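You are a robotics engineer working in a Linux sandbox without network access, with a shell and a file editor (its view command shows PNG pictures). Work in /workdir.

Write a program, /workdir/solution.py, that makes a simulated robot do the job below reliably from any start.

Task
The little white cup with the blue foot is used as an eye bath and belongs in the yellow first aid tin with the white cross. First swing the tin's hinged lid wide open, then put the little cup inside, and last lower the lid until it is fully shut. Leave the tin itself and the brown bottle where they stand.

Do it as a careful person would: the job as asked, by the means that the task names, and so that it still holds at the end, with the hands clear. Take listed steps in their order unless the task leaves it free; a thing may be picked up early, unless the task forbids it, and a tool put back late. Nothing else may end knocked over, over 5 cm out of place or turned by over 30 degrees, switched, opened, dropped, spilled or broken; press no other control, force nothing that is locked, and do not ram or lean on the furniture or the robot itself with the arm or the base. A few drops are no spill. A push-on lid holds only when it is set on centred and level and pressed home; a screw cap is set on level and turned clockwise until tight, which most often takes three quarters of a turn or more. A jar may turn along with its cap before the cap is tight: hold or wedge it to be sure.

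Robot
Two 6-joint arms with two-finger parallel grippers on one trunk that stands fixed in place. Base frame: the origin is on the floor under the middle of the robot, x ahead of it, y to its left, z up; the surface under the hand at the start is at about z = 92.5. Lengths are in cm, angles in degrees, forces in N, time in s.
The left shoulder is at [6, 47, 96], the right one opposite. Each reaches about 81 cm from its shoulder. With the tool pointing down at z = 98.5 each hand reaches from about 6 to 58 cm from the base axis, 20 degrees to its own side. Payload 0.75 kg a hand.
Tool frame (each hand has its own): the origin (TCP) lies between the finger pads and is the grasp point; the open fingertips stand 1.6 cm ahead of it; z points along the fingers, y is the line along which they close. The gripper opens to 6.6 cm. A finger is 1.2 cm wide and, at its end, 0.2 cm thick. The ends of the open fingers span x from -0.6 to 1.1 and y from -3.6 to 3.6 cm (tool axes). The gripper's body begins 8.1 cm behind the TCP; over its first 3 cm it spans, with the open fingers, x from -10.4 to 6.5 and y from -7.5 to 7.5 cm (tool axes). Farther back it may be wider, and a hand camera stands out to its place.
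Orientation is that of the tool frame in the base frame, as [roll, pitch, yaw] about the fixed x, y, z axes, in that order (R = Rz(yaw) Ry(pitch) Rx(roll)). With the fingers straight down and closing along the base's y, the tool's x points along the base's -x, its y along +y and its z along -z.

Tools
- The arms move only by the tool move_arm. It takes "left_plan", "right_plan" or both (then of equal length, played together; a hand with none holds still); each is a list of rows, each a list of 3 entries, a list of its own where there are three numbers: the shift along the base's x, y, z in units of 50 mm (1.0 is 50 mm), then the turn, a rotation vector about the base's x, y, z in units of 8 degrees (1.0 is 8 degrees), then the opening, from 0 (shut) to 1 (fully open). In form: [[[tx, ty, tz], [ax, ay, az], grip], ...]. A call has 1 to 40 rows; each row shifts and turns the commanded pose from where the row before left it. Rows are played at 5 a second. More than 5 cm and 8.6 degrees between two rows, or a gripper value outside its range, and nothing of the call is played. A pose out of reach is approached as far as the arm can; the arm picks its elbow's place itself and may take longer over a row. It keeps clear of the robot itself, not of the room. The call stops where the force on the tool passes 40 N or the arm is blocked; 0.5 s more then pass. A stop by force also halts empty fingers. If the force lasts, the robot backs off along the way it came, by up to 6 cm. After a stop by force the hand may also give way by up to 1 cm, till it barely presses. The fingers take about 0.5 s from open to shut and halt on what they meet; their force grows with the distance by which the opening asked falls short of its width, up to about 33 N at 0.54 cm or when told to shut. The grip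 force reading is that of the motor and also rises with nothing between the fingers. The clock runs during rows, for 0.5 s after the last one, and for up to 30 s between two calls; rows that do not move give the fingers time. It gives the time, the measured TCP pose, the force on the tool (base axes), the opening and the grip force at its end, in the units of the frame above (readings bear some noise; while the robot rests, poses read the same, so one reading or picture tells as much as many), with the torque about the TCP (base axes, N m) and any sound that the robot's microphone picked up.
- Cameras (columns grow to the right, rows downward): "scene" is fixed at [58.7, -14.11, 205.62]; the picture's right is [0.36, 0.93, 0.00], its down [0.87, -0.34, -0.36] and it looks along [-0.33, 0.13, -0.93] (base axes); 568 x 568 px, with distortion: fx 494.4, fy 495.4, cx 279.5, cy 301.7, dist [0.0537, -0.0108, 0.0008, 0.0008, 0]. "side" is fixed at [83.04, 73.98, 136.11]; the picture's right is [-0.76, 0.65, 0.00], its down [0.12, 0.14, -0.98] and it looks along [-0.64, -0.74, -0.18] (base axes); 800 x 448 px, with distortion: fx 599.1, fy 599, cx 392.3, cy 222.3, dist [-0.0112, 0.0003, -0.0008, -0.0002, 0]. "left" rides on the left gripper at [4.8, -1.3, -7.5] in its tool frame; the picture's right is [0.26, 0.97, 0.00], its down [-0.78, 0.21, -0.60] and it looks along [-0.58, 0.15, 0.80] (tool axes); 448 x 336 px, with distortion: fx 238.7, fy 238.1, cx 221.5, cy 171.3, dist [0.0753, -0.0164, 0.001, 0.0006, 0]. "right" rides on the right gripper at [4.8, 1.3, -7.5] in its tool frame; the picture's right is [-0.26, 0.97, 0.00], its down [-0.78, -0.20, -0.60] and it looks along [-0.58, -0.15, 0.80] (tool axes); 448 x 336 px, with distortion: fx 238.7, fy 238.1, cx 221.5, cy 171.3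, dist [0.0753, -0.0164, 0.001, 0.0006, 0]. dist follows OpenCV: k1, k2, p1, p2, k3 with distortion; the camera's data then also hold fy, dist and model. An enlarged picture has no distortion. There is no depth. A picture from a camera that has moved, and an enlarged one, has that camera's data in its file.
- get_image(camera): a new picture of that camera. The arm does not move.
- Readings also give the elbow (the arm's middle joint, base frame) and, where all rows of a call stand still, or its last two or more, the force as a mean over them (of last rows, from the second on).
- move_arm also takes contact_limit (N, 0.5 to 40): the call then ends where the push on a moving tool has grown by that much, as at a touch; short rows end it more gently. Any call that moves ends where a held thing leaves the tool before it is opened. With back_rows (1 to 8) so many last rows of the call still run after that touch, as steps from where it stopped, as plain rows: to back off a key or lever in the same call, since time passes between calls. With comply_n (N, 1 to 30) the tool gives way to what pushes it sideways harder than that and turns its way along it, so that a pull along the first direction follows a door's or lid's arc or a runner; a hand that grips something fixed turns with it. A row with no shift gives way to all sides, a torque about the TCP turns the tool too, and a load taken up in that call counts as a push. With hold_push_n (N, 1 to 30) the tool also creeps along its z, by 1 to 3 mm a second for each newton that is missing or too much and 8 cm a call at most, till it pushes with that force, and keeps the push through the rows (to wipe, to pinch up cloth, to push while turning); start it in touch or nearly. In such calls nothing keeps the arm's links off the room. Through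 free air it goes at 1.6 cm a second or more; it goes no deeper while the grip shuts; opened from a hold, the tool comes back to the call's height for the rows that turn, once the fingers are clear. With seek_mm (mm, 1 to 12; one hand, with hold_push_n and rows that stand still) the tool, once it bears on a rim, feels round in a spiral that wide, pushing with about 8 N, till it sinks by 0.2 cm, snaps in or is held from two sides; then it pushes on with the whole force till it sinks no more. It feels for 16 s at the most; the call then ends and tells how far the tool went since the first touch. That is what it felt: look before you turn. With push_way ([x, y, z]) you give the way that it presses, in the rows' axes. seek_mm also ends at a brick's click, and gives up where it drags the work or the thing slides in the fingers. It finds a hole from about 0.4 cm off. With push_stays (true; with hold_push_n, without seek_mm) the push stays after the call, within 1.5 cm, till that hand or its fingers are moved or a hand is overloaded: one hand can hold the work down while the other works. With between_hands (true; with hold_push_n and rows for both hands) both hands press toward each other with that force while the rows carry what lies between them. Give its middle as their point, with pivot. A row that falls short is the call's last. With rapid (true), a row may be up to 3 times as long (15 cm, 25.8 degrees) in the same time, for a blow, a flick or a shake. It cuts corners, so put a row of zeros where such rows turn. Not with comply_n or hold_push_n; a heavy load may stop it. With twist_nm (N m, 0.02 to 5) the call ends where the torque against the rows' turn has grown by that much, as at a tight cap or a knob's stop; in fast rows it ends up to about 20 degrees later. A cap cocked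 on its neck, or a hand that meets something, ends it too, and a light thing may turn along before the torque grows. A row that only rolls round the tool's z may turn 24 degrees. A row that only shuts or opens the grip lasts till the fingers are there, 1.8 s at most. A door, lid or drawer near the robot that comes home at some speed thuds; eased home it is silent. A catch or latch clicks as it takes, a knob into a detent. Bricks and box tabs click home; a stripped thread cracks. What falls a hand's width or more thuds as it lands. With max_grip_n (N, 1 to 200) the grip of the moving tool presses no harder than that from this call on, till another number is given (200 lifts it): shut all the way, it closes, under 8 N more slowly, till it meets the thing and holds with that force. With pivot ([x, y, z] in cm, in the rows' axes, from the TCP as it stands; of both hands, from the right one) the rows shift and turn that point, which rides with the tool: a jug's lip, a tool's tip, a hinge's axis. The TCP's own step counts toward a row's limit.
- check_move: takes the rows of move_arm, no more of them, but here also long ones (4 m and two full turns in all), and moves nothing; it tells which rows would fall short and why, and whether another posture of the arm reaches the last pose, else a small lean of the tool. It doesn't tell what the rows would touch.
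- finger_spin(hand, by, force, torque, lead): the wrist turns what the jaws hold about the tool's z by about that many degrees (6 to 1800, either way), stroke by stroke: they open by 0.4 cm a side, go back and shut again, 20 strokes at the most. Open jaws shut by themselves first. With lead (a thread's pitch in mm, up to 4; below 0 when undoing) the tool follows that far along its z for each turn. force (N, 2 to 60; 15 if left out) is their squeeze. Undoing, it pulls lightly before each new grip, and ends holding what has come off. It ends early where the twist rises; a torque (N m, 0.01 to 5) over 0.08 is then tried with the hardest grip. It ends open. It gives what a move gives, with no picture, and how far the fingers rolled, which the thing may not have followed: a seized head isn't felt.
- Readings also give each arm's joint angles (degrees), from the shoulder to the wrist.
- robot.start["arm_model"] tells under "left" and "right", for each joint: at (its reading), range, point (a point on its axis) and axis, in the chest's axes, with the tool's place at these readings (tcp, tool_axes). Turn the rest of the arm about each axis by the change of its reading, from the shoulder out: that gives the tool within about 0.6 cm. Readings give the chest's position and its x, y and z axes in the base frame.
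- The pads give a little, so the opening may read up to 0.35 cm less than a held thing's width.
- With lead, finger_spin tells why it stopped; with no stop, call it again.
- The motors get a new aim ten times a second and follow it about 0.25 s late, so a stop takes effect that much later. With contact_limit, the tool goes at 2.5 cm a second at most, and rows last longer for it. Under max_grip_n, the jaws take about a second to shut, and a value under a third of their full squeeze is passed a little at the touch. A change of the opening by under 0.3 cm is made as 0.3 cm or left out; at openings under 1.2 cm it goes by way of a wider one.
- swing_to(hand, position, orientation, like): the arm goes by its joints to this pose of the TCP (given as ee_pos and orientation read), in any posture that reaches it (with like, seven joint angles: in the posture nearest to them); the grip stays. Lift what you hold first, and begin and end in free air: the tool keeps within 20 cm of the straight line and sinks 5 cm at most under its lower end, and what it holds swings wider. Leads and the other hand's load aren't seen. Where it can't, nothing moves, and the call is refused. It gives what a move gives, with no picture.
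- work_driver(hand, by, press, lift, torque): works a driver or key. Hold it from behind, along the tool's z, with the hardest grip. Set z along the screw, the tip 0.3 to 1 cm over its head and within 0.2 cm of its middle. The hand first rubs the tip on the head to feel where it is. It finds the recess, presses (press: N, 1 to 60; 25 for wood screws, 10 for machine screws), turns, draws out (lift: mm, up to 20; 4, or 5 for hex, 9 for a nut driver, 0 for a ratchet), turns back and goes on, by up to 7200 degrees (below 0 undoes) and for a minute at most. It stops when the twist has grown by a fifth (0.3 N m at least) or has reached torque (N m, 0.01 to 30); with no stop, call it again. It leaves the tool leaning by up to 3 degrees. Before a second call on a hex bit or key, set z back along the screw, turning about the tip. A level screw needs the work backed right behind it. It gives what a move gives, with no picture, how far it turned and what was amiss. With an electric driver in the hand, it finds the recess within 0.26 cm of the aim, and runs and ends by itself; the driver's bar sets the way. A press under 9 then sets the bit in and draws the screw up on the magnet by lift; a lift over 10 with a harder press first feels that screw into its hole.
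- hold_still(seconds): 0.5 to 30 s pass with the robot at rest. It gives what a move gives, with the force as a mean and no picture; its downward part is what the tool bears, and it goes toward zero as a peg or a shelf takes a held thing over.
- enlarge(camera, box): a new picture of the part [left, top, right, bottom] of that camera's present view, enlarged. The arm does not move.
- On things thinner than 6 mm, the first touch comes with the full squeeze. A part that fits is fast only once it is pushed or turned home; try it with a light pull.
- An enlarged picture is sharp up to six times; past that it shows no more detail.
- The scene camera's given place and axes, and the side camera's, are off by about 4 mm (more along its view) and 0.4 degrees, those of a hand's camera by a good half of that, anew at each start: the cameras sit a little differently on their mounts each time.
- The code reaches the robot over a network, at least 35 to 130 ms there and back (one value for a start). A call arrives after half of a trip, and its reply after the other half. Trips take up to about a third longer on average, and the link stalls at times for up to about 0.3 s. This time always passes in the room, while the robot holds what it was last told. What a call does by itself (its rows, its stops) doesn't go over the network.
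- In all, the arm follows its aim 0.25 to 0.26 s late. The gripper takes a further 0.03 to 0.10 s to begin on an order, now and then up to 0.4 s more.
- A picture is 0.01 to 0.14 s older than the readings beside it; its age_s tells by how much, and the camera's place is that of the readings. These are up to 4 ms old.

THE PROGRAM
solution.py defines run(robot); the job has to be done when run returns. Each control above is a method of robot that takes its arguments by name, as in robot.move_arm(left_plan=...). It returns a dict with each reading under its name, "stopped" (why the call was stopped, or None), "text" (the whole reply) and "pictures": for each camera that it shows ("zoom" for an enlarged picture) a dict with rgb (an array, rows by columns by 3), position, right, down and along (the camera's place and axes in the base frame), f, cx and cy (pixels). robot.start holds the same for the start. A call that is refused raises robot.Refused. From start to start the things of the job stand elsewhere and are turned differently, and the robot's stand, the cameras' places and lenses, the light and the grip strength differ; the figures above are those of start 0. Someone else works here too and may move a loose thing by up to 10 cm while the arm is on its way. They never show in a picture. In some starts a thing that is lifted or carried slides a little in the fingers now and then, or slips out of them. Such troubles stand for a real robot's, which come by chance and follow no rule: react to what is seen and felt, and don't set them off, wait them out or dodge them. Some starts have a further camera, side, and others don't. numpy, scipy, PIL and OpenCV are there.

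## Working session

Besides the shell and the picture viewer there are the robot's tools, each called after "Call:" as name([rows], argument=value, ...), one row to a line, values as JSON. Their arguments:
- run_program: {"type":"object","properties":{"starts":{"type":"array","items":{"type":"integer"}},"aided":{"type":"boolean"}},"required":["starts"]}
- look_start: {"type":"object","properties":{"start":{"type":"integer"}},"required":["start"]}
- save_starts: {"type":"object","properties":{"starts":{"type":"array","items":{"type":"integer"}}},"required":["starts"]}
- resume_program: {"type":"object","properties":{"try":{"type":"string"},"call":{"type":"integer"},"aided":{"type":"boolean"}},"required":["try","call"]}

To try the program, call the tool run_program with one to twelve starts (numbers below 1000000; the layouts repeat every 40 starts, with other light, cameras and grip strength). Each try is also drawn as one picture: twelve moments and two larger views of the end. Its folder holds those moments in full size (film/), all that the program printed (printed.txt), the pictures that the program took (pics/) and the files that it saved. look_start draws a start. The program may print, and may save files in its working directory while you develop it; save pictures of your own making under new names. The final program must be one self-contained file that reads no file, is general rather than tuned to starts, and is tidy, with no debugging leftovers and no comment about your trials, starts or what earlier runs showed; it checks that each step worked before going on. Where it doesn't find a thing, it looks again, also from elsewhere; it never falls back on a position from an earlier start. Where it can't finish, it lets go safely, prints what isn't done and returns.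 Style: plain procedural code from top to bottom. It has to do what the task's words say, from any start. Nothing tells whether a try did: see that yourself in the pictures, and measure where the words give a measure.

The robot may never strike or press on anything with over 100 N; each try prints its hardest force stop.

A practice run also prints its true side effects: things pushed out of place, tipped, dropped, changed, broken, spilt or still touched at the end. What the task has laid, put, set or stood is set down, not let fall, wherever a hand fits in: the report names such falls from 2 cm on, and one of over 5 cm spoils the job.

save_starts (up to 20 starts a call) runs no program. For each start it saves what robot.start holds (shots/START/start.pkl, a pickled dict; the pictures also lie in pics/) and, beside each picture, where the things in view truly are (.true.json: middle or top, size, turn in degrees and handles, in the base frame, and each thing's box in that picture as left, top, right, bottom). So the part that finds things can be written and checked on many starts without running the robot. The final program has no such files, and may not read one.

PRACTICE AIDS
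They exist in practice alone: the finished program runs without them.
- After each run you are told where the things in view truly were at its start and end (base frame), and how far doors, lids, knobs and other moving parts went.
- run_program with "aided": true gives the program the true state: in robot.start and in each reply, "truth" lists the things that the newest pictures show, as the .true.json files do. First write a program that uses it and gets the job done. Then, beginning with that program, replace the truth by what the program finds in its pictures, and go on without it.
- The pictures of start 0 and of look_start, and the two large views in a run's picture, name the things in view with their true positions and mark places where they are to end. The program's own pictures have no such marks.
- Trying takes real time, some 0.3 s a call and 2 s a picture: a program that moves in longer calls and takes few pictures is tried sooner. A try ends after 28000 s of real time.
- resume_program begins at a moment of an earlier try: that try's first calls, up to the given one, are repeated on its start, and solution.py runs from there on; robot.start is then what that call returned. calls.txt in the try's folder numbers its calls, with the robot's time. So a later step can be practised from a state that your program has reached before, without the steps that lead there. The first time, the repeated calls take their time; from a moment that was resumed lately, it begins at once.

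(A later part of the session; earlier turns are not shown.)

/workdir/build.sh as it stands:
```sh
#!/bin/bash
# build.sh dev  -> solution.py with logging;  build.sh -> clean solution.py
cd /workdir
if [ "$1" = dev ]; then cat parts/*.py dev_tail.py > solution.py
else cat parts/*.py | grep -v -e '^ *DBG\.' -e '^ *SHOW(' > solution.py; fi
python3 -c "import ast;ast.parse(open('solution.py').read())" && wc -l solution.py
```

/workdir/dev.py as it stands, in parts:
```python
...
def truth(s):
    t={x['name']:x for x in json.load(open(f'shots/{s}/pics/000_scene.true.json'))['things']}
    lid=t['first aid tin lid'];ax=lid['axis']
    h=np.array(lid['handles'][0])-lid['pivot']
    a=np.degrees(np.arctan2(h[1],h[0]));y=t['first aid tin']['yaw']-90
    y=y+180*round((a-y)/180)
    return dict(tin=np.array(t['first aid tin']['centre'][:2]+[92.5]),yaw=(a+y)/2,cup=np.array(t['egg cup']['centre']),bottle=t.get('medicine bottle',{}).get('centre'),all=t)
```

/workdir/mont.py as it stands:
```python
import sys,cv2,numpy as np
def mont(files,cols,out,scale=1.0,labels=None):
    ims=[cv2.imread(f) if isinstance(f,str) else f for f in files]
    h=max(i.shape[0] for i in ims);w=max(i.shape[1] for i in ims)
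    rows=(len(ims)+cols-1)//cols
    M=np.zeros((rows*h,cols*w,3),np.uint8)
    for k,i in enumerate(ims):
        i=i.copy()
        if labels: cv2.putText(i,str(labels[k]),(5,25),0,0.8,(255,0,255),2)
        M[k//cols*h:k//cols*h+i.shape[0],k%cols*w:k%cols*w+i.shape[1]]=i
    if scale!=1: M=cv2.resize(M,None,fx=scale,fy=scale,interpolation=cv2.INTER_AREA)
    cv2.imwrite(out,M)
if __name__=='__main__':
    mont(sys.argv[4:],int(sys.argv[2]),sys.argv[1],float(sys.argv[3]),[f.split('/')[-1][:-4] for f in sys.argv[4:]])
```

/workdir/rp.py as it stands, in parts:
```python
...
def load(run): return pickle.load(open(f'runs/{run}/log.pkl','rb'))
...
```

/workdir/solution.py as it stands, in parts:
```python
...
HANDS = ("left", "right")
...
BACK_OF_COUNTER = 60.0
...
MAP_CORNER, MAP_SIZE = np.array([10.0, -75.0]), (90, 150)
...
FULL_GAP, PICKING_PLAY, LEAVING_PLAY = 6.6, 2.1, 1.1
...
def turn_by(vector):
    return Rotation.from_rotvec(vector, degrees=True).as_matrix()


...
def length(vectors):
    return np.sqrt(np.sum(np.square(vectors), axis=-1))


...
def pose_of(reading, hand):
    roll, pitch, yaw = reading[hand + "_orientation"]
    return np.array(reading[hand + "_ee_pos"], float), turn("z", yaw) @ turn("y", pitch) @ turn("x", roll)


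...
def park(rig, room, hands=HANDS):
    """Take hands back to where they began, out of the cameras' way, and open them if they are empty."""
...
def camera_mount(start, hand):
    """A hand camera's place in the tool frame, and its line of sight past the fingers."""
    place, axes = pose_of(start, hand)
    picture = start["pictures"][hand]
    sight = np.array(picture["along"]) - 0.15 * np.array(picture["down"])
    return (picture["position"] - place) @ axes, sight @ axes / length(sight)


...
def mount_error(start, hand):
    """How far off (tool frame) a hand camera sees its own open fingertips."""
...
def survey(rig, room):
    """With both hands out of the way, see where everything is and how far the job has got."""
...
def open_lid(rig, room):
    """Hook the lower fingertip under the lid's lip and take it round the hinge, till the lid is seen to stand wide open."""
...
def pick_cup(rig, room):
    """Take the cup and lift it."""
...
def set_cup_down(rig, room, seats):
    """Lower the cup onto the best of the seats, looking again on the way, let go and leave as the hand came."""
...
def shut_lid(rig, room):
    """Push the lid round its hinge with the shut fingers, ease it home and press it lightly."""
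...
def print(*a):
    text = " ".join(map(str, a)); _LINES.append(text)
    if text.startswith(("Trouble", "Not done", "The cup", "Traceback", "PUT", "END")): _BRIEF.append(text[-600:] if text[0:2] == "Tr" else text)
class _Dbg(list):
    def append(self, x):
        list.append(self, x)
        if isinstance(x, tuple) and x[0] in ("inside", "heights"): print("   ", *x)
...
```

```bash
cd /workdir && cat parts/h_job.py dev_tail.py
```

```text
# ---------------------------------------------------------------- the job

def open_lid(rig, room):
    """Hook the lower fingertip under the lid's lip and take it round the hinge, till the lid is seen to stand wide open.

    Should that fail, the fingertip reaches a little deeper the next time.
    """
    hand, places, axes, lids = plan_opening(room, rig["cameras"])
    come_near(rig, room, hand, places[0], axes[0], tin_corners(room))
    check_tin(rig, room, hand)
    for stretch, step, tolerance in ((slice(0, 1), 2.5, 0.8), (slice(1, 2), 2.5, 0.6), (slice(2, 3), 0.5, 0.25)):
        creep(rig, hand, places[stretch], axes[stretch], step, tolerance)
        sight_tin(rig, room, hand, look(rig, hand))
    room["lid touched"], room["depth"] = True, min(room["depth"] + 0.2, 0.6)
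    creep(rig, hand, places[3:7], axes[3:7], 0.5, 0.2)
    room["lid"] = lids[6]
    if lids[0] < 15 and sight_tin(rig, room, hand, look(rig, hand), [lids[0], lids[6]]) and room["lid"] < lids[6] - 8:
        raise Unfinished("the fingertip missed the lid's lip")
    for place, tool_axes, room["lid"] in zip(places[7:-1], axes[7:-1], lids[7:-1]):
        creep(rig, hand, [place], tool_axes, 1.2, 0.5)
    seen = find_tin(look(rig, "scene"), room["tin"], (80, WIDE_OPEN))
    if seen is not None and 2 < WIDE_OPEN - seen[3] < 15:
        rig["error"] = rig["error"] - np.r_[np.zeros(3), np.radians(WIDE_OPEN - seen[3]) * LIFTING_RADIUS * turn("z", seen[2])[:, 0]]
        creep(rig, hand, places[-2:-1], axes[-2:-1], 0.6, 0.3)
    creep(rig, hand, places[-1:], axes[-1:], 2.0, 0.8)
    withdraw(rig, room)


def pick_cup(rig, room):
    """Take the cup and lift it."""
    hand, grip, spin, seats = plan_carrying(room)
    places, axes = picking_path(room["cup"], grip, spin)
    come_near(rig, room, hand, places[0], axes, bowl_middle(room["cup"]) + grid((-3.5, 3.5), (-3.5, 3.5), (-4.5, 2.0)))
    check_cup(rig, room, hand)
    if picking_gap(grip) < FULL_GAP:
        set_gap(rig, hand, picking_gap(grip))
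    for stretch, step, tolerance in ((slice(0, 2), 2.0, 0.3), (slice(2, 3), 0.8, 0.25)):
        creep(rig, hand, places[stretch], axes, step, tolerance)
        check_cup(rig, room, hand)
    creep(rig, hand, places[2:3], axes, 1.0, 0.2)
    if not 0.3 * grip[2] < set_gap(rig, hand, 0.0) < grip[2] + 1.2:
        set_gap(rig, hand, picking_gap(grip))
        raise Unfinished("the fingers missed the cup")
    rig["held"], room["cup"], room["cup carried"] = {"hand": hand, "grip": grip, "seats": seats}, None, True
    creep(rig, hand, places[3:], axes, 2.5, 1.0)
    look(rig, hand)
    withdraw(rig, room)


def plan_setting_down(rig, room, seats, *spins):
    """The best of the seats for the cup as it sits in the fingers, and its path down to it."""
    cost, _, seat, path = plan_lowering(room, rig["held"]["hand"], as_table(rig["held"]["grip"]), np.zeros((1, 1)), seats, *spins)
    if cost > TOO_RISKY:
        raise Unfinished("the cup can't be set down safely")
    return seat, path


def set_cup_down(rig, room, seats):
    """Lower the cup onto the best of the seats, looking again on the way, let go and leave as the hand came."""
    hand, room["cup in mouth"] = rig["held"]["hand"], False
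    seat, path = plan_setting_down(rig, room, seats)
    in_tin = seat[0][2] > COUNTER + 5
    places, axes = hand_path(*path, rig["held"]["grip"])
    come_near(rig, room, hand, places[0], axes[0], tin_corners(room) if in_tin else None)
    if in_tin:
        check_tin(rig, room, hand)
        for place in between(true_pose(rig, hand)[0], places[0] + UP, 3)[1:]:
            creep(rig, hand, [place], axes[0], 2.0, 0.5)
            sight_tin(rig, room, hand, look(rig, hand))
        # With the hand's error known, less of the arm's reach has to be kept in reserve.
        spin = np.degrees(np.arctan2(path[1][-1, 1, 0], path[1][-1, 0, 0]))
        _, path = plan_setting_down(rig, dict(room, shift=rig["error"][3:], slack=1.2), [seat], (spin - 12, spin + 12))
    planned, room["cup in mouth"] = rig["held"]["grip"], in_tin
    for k in range(4):
        places, axes = hand_path(*path, rig["held"]["grip"])
        creep(rig, hand, places[k:k + 1], axes[k], 1.5, 0.4)
        if k > 1:
            view = look(rig, hand)
            if length(rig["held"]["grip"][0] - planned[0]) > 1.0 or length(turn_between(rig["held"]["grip"][1], planned[1])) > 10:
                raise Unfinished("the cup has shifted in the fingers")
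            if in_tin:
                sight_tin(rig, room, hand, view)
    places, axes = hand_path(*path, rig["held"]["grip"])
    touch_down(rig, hand, places[4] - (0.0 if in_tin else 4.0) * UP, axes[4])
    if not in_tin:
        room["cup"], room["cup carried"] = np.r_[seat[0][:2], 0, 0], False
    rig["held"] = None
    set_gap(rig, hand, rig["reading"][hand + "_gripper_width"] + (LEAVING_PLAY if in_tin else PICKING_PLAY))
    creep(rig, hand, places[3:0:-1], axes[3:0:-1], 1.0, 0.4)
    withdraw(rig, room)


def spots_to_stand(room, cost):
    return [(*cup_frame(np.r_[spot, 0, 0]), cost) for spot in room["free spots"]]


def carry_cup(rig, room):
    """Take the cup to where it is meant to go. The more often that fails, the sooner it is stood on the counter for a new grip."""
    if rig["held"] is None:
        pick_cup(rig, room)
        set_cup_down(rig, room, rig["held"]["seats"])
    else:
        set_cup_down(rig, room, rig["held"]["seats"] + spots_to_stand(room, 10.0 - 4 * len(room["failures"])))


def shut_lid(rig, room):
    """Push the lid round its hinge with the shut fingers, ease it home and press it lightly."""
    hand, places, axes, lids = plan_shutting(room, rig["cameras"])
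    come_near(rig, room, hand, places[0], axes[0], tin_corners(room))
    check_tin(rig, room, hand)
    set_gap(rig, hand, 0.0)
    creep(rig, hand, places[:1], axes[:1], 2.5, 0.6)
    sight_tin(rig, room, hand, look(rig, hand))
    for k in range(1, len(lids) - 1):
        if k == 1 or lids[k] > 9:
            room["lid"] = lids[k]
            creep(rig, hand, places[k:k + 1], axes[k], 1.5, 0.5)
    place, tool_axes = true_pose(rig, hand)
    touch_down(rig, hand, place - 6 * UP, tool_axes)
    room["lid"] = 0.0
    creep(rig, hand, places[-1:], axes[-1:], 2.5, 1.0)
    withdraw(rig, room)


def steps_left(rig, room):
    """The steps that are still to do, in their order."""
    steps = [(open_lid, "opening the lid"), (carry_cup, "putting the cup into the tin"), (shut_lid, "shutting the lid")]
    if room["cup inside"]:
        return steps[2:] if room["lid"] > SHUT_ENOUGH else []
    return steps[1:] if room["lid"] > OPEN_ENOUGH or rig["held"] else steps


def attempt(action, rig, room):
    """Run an action, and tell whether it got through."""
    try:
        action(rig, room)
    except (Unfinished, rig["robot"].Refused) as trouble:
        print("Trouble:", trouble)
        return False
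    return True


def let_go(rig, room):
    """Stand a cup that is still in the hand on the counter."""
    if rig["held"] and len(room["free spots"]):
        set_cup_down(rig, room, spots_to_stand(room, 0.0))


def run(robot):
    start = robot.start
    rig = {"robot": robot, "reading": start, "gaps": dict.fromkeys(HANDS, FULL_GAP), "held": None,
           "at work": None, "error": np.zeros(6), "sighting": None,
           "cameras": {hand: camera_mount(start, hand) for hand in HANDS},
           "mount errors": {hand: mount_error(start, hand) for hand in HANDS}}
    room = {"tin": None, "front known": False, "lid": 0.0, "lid touched": False, "depth": 0.0, "bottle": None,
            "cup": None, "cup carried": False, "cup in mouth": False, "cup inside": False, "not the cup": [],
            "clutter": BACK_OF_COUNTER - MAP_CORNER[0] - np.indices(MAP_SIZE, np.float32)[0], "free spots": [], "edge": 0.0,
            "shift": np.zeros(3), "slack": 2.3, "failures": []}
    steps = steps_left(rig, room)
    for _ in range(MOST_ROUNDS):
        if rig["held"] or attempt(survey, rig, room):
            steps = steps_left(rig, room)
            if not steps:
                break
            if attempt(steps[0][0], rig, room):
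                room["failures"] = []
            elif rig["at work"]:
                room["failures"].append((rig["at work"], true_pose(rig, rig["at work"])[1]))
        if not attempt(withdraw, rig, room):
            attempt(withdraw, rig, room)
    for action in (let_go, withdraw, park):
        attempt(action, rig, room)
    print("Not done: " + ", ".join(name for _, name in steps) if steps else "The cup is in the tin and the lid is shut.")


# ======================= development logging (not in the final program)
import builtins, functools, pickle, traceback, time as _time
np.set_printoptions(suppress=True, precision=2, linewidth=200)
_LINES, _BRIEF = [], []
def print(*a):
    text = " ".join(map(str, a)); _LINES.append(text)
    if text.startswith(("Trouble", "Not done", "The cup", "Traceback", "PUT", "END")): _BRIEF.append(text[-600:] if text[0:2] == "Tr" else text)
class _Dbg(list):
    def append(self, x):
        list.append(self, x)
        if isinstance(x, tuple) and x[0] in ("inside", "heights"): print("   ", *x)
DBG = _Dbg()
LOG = {"n": 0, "truth": {}, "moves": [], "fits": [], "calls": 0, "last": None, "all": []}
_make_view = make_view
def make_view(picture):
    view = _make_view(picture); view["pic"] = picture
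    return view
def SHOW(view, model, numbers, share, count, cov, name):
    if numbers is None: return
    pic = view["pic"]; rgb = pic["rgb"]
    if pic.get("dist") is not None:
        rgb = cv2.undistort(rgb, np.array([[pic["f"], 0, pic["cx"]], [0, pic["fy"], pic["cy"]], [0, 0, 1]]), np.array(pic["dist"]))
    im = np.ascontiguousarray(rgb[:, :, ::-1]); per = []
    for parts, m, h in model(numbers):
        a, b, t, n = outline(view, parts); c = pixels(view, np.vstack(parts))[0]; sp = c[a] * (1 - t) + c[b] * t
        o, pk, vis = edge_offsets(m, h, sp, n, 4)
        per.append(f"{np.sum(vis & (abs(o) < 1.5) & (pk > .095))}/{vis.sum()}")
        for p, oo, k, v in zip(sp, o, pk, vis):
            if np.abs(p).max() < 2000:
                col = (128, 128, 128) if not v else (0, 255, 0) if abs(oo) < 1.5 and k > .095 else (255, 0, 255)
                cv2.circle(im, tuple((p * 8).astype(int).tolist()), 8, col, -1, cv2.LINE_AA, 3)
    LOG["n"] += 1
    cv2.imwrite(f"fit{LOG['n']:02d}_{name}.jpg", im)
    print(f"  FIT {LOG['n']} {name} {np.asarray(numbers)} share {share:.2f} {' '.join(per)} sd {np.sqrt(np.diag(cov)).round(1)} #{LOG['calls']}")
class _Robot:
    def __init__(self, robot): self.r = robot; self.start = robot.start; self.Refused = robot.Refused; LOG["last"] = {k: v for k, v in robot.start.items() if k not in ("pictures", "truth")}
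    def __getattr__(self, name):
        def call(**kw):
            LOG["calls"] += 1
            out = getattr(self.r, name)(**kw)
            LOG["all"] = out.get("truth") or []
            for t in LOG["all"]:
                key = t["name"]
                if "lid" in key: val, tol = (t["now"],), [20 if 16 < t["now"] < 85 else 1.5]
                elif key == "egg cup": val, tol = (*t["centre"], t.get("tilt") or 0), [2.5, 2.5, 2.5, 8]
                elif key in ("first aid tin", "medicine bottle"): val, tol = (*t["centre"], t.get("tilt") or 0, t["yaw"] if "tin" in key else 0), [.25, .25, .15, .9, 1.5]
                else: continue
                old = LOG["truth"].get(key)
                if old is None or (np.abs(np.subtract(old, val)) > (tol if name == "move_arm" and "creep" in _STACK else 0.05)).any():
                    if not (key == "egg cup" and name != "move_arm" and "set_cup_down" in _STACK): print("    TRUE", key, val, f"#{LOG['calls']}")
                    LOG["truth"][key] = val
            if name == "move_arm":
                LOG["last"] = {k: v for k, v in out.items() if k not in ("pictures", "truth")}
                LOG["moves"].append((kw, dict(LOG["last"], truth=out.get("truth"), call=LOG["calls"])))
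                extra = [l for l in out["text"].split("\n") if l and not l.startswith(("time", "left_", "right_", "chest", "left joints allow", "right joints allow", "stops so far"))]
                if extra or out["stopped"]: print("    NOTE", out["time"], out["stopped"], " / ".join(extra)[:300], f"#{LOG['calls']}")
                LOG["time"] = out.get("time")
            if name in ("get_image", "enlarge"):
                LOG["fits"].append(dict({k: v for k, v in out.items() if k != "text"}, reading=LOG["last"], call=LOG["calls"], state=LOG.get("state", lambda: None)()))
            return out
        return call
def _on_roll():
    cup = [t for t in LOG["all"] if t["name"] == "egg cup"]; rolls = [t for t in LOG["all"] if t["name"] == "bandage roll"]
    if not cup: return "?"
    c = np.array(cup[0]["centre"]); text = f"cup z {c[2]} tilt {cup[0].get('tilt')}"
    if rolls:
        r = min(rolls, key=lambda t: length(c[:2] - t["centre"][:2])); text += f" off {c[:2] - r['centre'][:2]} roll tilts {[t.get('tilt') for t in rolls]}"
    return text
_STACK = []
def _trace(name):
    f = globals()[name]
    def g(*a, **k):
        n0 = len(LOG["moves"]); d0 = len(DBG); t0 = _time.process_time(); _STACK.append(name)
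        if name in _TOP: LOG["state"] = lambda: pickle.loads(pickle.dumps(({k: v for k, v in a[0].items() if k not in ("robot", "reading")}, {k: v for k, v in a[1].items() if k != "clutter"}, list(_STACK))))
        before = _on_roll() if name == "set_gap" else ""
        try: out = f(*a, **k)
        except Unfinished as e:
            print(f"{name} RAISED {e} t={LOG.get('time')} #{LOG['calls']}", DBG[d0:] if name.startswith("plan") else ""); raise
        finally: _STACK.pop()
        txt = ""
        if name in ("plan_opening", "plan_shutting"): txt = f"cost {DBG[-1]:.1f} {min(DBG[d0:-1], key=lambda d: d[-2])}"
        if name == "plan_look": txt = f"cost {DBG[-1]:.1f} {out[0]} {out[1]} {_hpr(out[2])}"
        if name == "plan_carrying":
            z = out[1][1][:, 2]; LOG["grip"] = f"{out[0]} w{out[1][2]} p{np.degrees(np.arctan2(-z[2], z[0])):.0f} s{np.degrees(np.arcsin(-out[1][1][2, 1])):.0f}"
            txt = f"cost {DBG[-1]:.1f} {LOG['grip']} spin {out[2]} seats {len(out[3])} {out[3][0][0]}"
        if name == "plan_lowering":
            if "plan_carrying" in _STACK: return out
            txt = f"cost {out[0]:.1f} {DBG[-1][2][2:]} foot {out[3][0][-1]}"; LOG["put"] = out[0]
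        if name == "plan_setting_down": return out
        if name == "plan_staging": txt = f"offset {out - a[3]} room {clearance(a[1], np.vstack([placed(tips_of(a[0], a[2]), out, a[4]), arm_balls(a[2], out, a[4])]), a[1]['lid'])[0]:.1f}"
        if name == "creep":
            ax = np.broadcast_to(a[3], (len(a[2]), 3, 3))[-1]; off = off_by(a[0], a[1], *reading_for(a[0], a[1], a[2][-1], ax))
            txt = f"off {off:.2f} at {a[2][-1]} {_hpr(ax)}"
            if len(a[2]) == 1 and a[4] < 1.6 and a[5] in (0.4, 0.5) and off < 0.5: return out
        if name == "travel": txt = f"{a[2]} off {off_by(a[0], a[2], a[3], a[4]):.2f} at {a[3]} {_hpr(a[4])}"
        if name == "set_gap":
            txt = f"{out}"
            if "set_cup_down" in _STACK: print(f"PUT {LOG.get('grip')} c{LOG['put']:.1f} {before} -> {_on_roll()}")
        if name == "survey": r = a[1]; txt = f"tin {r['tin']} lid {r['lid']:.1f} cup {r['cup']} inside {r['cup inside']} bottle {r['bottle']} spots {len(r['free spots'])} edge {r['edge']}"
        print(f"{'' if name in _TOP else ' '}{name} t={LOG.get('time')} #{LOG['calls']} +{len(LOG['moves']) - n0} cpu {_time.process_time() - t0:.0f} {txt}")
        return out
    globals()[name] = g
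def _hpr(A):
    z = A[:, 2]; h = np.degrees(np.arctan2(z[1], z[0])); p = np.degrees(np.arcsin(np.clip(-z[2], -1, 1)))
    M = aim(h, p, 0).T @ A
    return f"hpr({h:.0f},{p:.0f},{np.degrees(np.arctan2(M[1, 0], M[0, 0])):.0f})"
_TOP = "survey open_lid pick_cup set_cup_down shut_lid".split()
for _n in list(globals()):
    if _n in _TOP + "creep travel set_gap".split() or _n.startswith("plan_") and _n != "plan_travel": _trace(_n)
_run = run
def run(robot):
    try: _run(_Robot(robot))
    except Exception: print(traceback.format_exc())
    print(f"END t={LOG.get('time')} calls {LOG['calls']} cpu {_time.process_time():.0f}")
    open("log.txt", "w").write("\n".join(_LINES) + "\n"); builtins.print("\n".join(_BRIEF[-12:]))
    pickle.dump({k: LOG[k] for k in ("moves", "fits")}, open("log.pkl", "wb"))
```

```bash
cd /workdir && export OMP_NUM_THREADS=1 && ./build.sh && (python3 -m pyflakes solution.py 2>&1 | head); cat rp.py; cat calib.py | head -40; cat dev.py | head -40; ./build.sh dev
```

```text
1559 solution.py
python3.13: No module named pyflakes
# replay helper: rebuild (rig, room, view) at a logged picture
from calib import *
SHOWN=[]
def SHOW(view, model, numbers, share, count, cov, name): SHOWN.append((view, model, numbers, share, count, cov, name))
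import calib; calib.SHOW=SHOW
_mv=calib.make_view
def mv(p):
    v=_mv(p); v['pic']=p; return v
calib.make_view=mv
class R:
    def __init__(s,f): s.f=f
    def get_image(s,camera): return s.f
    def enlarge(s,**k): return s.f
def load(run): return pickle.load(open(f'runs/{run}/log.pkl','rb'))
def at(L,call):
    f=[f for f in L['fits'] if f['call']==call][0]
    rig,room,stack=pickle.loads(pickle.dumps(f['state']))
    rig['robot']=R(f); rig['reading']=f['reading']
    room['clutter']=BACK_OF_COUNTER - MAP_CORNER[0] - np.indices(MAP_SIZE, np.float32)[0]
    return rig,room,f
def pic(k=-1,s=2):
    view, model, numbers,*_=SHOWN[k]
    return draw(view['pic'],view,model(numbers),s)
import sys
import glob
DBG=[]
for _f in sorted(glob.glob('/workdir/parts/*.py')): exec(compile(open(_f).read(),_f,'exec'))
np.set_printoptions(suppress=True,precision=2,linewidth=170)
import dev,pickle,glob
from mont import mont
def draw(pic,view,layers,s=2):
    rgb=pic['rgb']
    if 'dist' in pic:
        K=np.array([[pic['f'],0,pic['cx']],[0,pic['fy'],pic['cy']],[0,0,1]]);rgb=cv2.undistort(rgb,K,np.array(pic['dist']))
    im=cv2.resize(rgb[:,:,::-1],None,fx=s,fy=s,interpolation=cv2.INTER_CUBIC)
    for parts,m,h in layers:
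        a,b,t,n=outline(view,parts);c=pixels(view,np.vstack(parts))[0];sp=c[a]*(1-t)+c[b]*t
        o,pk,vis=edge_offsets(m,h,sp,n,4)
        for p,oo,k,v in zip(sp,o,pk,vis):
            col=(128,128,128) if not v else (0,255,0) if abs(oo)<1.5 and k>.095 else (255,0,255)
            cv2.circle(im,tuple((((p+.5)*s-.5)*8).astype(int)),10,col,-1,cv2.LINE_AA,3)
    return im
import json,cv2,numpy as np,pickle
def loadpic(png):
    p=json.load(open(png[:-4]+'.json'))
    for k in('position','right','down','along'):p[k]=np.array(p[k])
    p['rgb']=cv2.imread(png)[:,:,::-1].copy()
    return p
def project(p,X):
    d=np.asarray(X,float)-p['position']; z=d@p['along']
    x=d@p['right']/z;y=d@p['down']/z
    if 'dist' in p:
        k1,k2,p1,p2,k3=p['dist'];r=x*x+y*y;s=1+k1*r+k2*r*r
        x,y=x*s+2*p1*x*y+p2*(r+2*x*x),y*s+p1*(r+2*y*y)+2*p2*x*y
    return np.stack([p['cx']+p['f']*x,p['cy']+p.get('fy',p['f'])*y],-1)
def drawbox(im,p,o,R,lo,hi,col,s=1):
    C=np.array([[a,b,c] for a in(lo[0],hi[0]) for b in(lo[1],hi[1]) for c in(lo[2],hi[2])])
    U=(project(p,C@R.T+o)+0.5)*s-0.5
    for i in range(8):
        for b in(1,2,4):
            if not i&b: cv2.line(im,tuple((U[i]*16).astype(int)),tuple((U[i|b]*16).astype(int)),col,1,cv2.LINE_AA,4)
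def Rz(a):
    a=np.radians(a);return np.array([[np.cos(a),-np.sin(a),0],[np.sin(a),np.cos(a),0],[0,0,1]])
def truth(s):
    t={x['name']:x for x in json.load(open(f'shots/{s}/pics/000_scene.true.json'))['things']}
    lid=t['first aid tin lid'];ax=lid['axis']
    h=np.array(lid['handles'][0])-lid['pivot']
    a=np.degrees(np.arctan2(h[1],h[0]));y=t['first aid tin']['yaw']-90
    y=y+180*round((a-y)/180)
    return dict(tin=np.array(t['first aid tin']['centre'][:2]+[92.5]),yaw=(a+y)/2,cup=np.array(t['egg cup']['centre']),bottle=t.get('medicine bottle',{}).get('centre'),all=t)
1688 solution.py
```

```bash
cd /workdir && export OMP_NUM_THREADS=1 && cat > t_names.py <<'EOF'
# crude undefined-name check
import ast,builtins,sys,symtable
src=open(sys.argv[1]).read()
top=symtable.symtable(src,'s','exec')
G={s.get_name() for s in top.get_symbols() if s.is_assigned() or s.is_imported() or s.is_namespace()}
used=set()
def walk(t):
    for s in t.get_symbols():
        if s.is_global() and s.is_referenced():
            used.add(s.get_name())
            if s.get_name() not in G and not hasattr(builtins,s.get_name()): print('undefined',s.get_name(),'in',t.get_name())
        if t.get_type()=='function' and s.is_local() and not s.is_referenced() and not s.is_free() and s.get_name() not in('_','.0') :
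            inner=any(s.get_name() in [x.get_name() for x in c.get_symbols()] for c in t.get_children())
            if not inner: print('unused local',s.get_name(),'in',t.get_name())
    for c in t.get_children(): walk(c)
walk(top)
used|={s.get_name() for s in top.get_symbols() if s.is_referenced()}
print('unused globals',G-used)
EOF
./build.sh && python3 t_names.py solution.py; ./build.sh dev
cat > t_fake.py <<'EOF'
# kinematic fake robot, enough to run planning/moving code paths without pictures changing
from calib import *
import calib,time
def SHOW(*a): pass
calib.SHOW=SHOW
s=int(sys.argv[1])
start=pickle.load(open(f'shots/{s}/start.pkl','rb'))
class Rob:
    class Refused(Exception): pass
    def __init__(s): s.start=start; s.r={k:v for k,v in start.items() if k!='pictures'}; s.n=0; s.log=[]
    def move_arm(s,**kw):
        (k,rows),=kw.items(); h=k[:-5]; s.n+=1
        p,A=pose_of(s.r,h); s.r=dict(s.r)
        for t,a,g in rows:
            assert length(np.array(t))<=1 and length(np.array(a))*8<=8.6,(t,a)
            p=p+np.array(t)*5; A=turn_by(np.array(a)*8)@A; s.log.append(p)
        s.r[h+'_ee_pos']=p; s.r[h+'_orientation']=Rotation.from_matrix(A).as_euler('xyz',degrees=True)
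        s.r[h+'_gripper_width']=max(g*6.6, s.w if g==0 or g*6.6<s.w else 0); s.r['stopped']=None
        return s.r
    w=0
    def get_image(s,camera): return start
    def enlarge(s,**k): return {'pictures':{'zoom':start['pictures']['scene']}}
rob=Rob()
T=dev.truth(s)
calib.sight_tin=lambda *a,**k: (k.get('lids') or len(a)>4) is False or True
def st(rig,room,hand,view,lids=None):
    if lids: room['lid']=lids[-1]
    return True
calib.sight_tin=st; calib.check_cup=lambda *a:None; calib.sight_grip=lambda *a:None
calib.cross_side=lambda v,tin,b: 1 if np.cos(np.radians(tin[2]-T['yaw']))>0 else -1
rig = {"robot": rob, "reading": start, "gaps": dict.fromkeys(HANDS, FULL_GAP), "held": None,
           "at work": None, "error": np.zeros(6), "sighting": None,
           "cameras": {hand: camera_mount(start, hand) for hand in HANDS},
           "mount errors": {hand: mount_error(start, hand) for hand in HANDS}}
room = {"tin": None, "front known": False, "lid": 0.0, "lid touched": False, "depth": 0.0, "bottle": None,
            "cup": None, "cup carried": False, "cup in mouth": False, "cup inside": False, "not the cup": [],
            "clutter": BACK_OF_COUNTER - MAP_CORNER[0] - np.indices(MAP_SIZE, np.float32)[0], "free spots": [], "edge": 0.0,
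            "shift": np.zeros(3), "slack": 2.3, "failures": []}
t0=time.time()
survey(rig,room); print(room['tin'],room['cup'],T['cup'],room['edge'],len(room['free spots']),time.time()-t0)
_ft=calib.find_tin; calib.find_tin=lambda *a:None
open_lid(rig,room); print('open',rob.n,time.time()-t0,room['lid'])
_pc=calib.plan_carrying
def pc(room):
    o=_pc(room); rob.w=o[1][2]; return o
calib.plan_carrying=pc
pick_cup(rig,room); n=len(rob.log); print('pick',rob.n,time.time()-t0)
set_cup_down(rig,room,rig['held']['seats']); print('put',rob.n,time.time()-t0,'min x',np.min(rob.log[n:],axis=0))
rob.w=0; room['cup inside']=True
shut_lid(rig,room); print('shut',rob.n,time.time()-t0)
park(rig,room); print('done',rob.n)
EOF
for s in 3 22; do python3 t_fake.py $s & done; wait
```

```text
1559 solution.py
unused local around in turned_shape
unused local side in finger_shape
unused local gap in finger_shape
unused local z in finger_shape
unused local gap in finger_balls
unused local pushers in finger_balls
unused local depths in finger_balls
unused local k in fit_outlines
unused local start in fit_outlines
unused local end in fit_outlines
unused local share in fit_outlines
unused local gap in hide_robot
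unused local bottle in bottle_parts
unused local tin in tin_parts
unused local place in as_read
unused local spin in as_read
unused local lids in find_tin
unused local model in find_tin
unused local yaws in find_tin
unused local foot in cup_parts
unused local axes in cup_parts
unused local n in lambda
unused local count in sight_grip
unused local model in sight_tin
unused local doubt in sight_tin
unused local model in check_cup
unused local cost in spots_to_stand
unused globals {'ROLL_RADIUS', 'run', 'turned_shape'}
1688 solution.py
[ 44.38  -9.03 306.74] [ 38.13 -35.19  -2.12   0.  ] [ 38.  -35.2  95.1] 26.0 94 1.9738638401031494
open 47 8.756479740142822 98.0
pick 66 21.588529348373413
put 94 34.65392446517944 min x [ 39.63 -32.84 104.53]
shut 153 40.11621284484863
done 157
[ 37.37  17.52 209.1 ] [ 41.59 -11.15  -5.34   0.  ] [ 42.2 -11.   95.1] 25.0 66 2.216388702392578
open 46 12.248353004455566 98.0
pick 63 41.29863095283508
put 90 57.1384003162384 min x [ 34.47 -10.23 106.03]
shut 149 62.340243101119995
done 152
```

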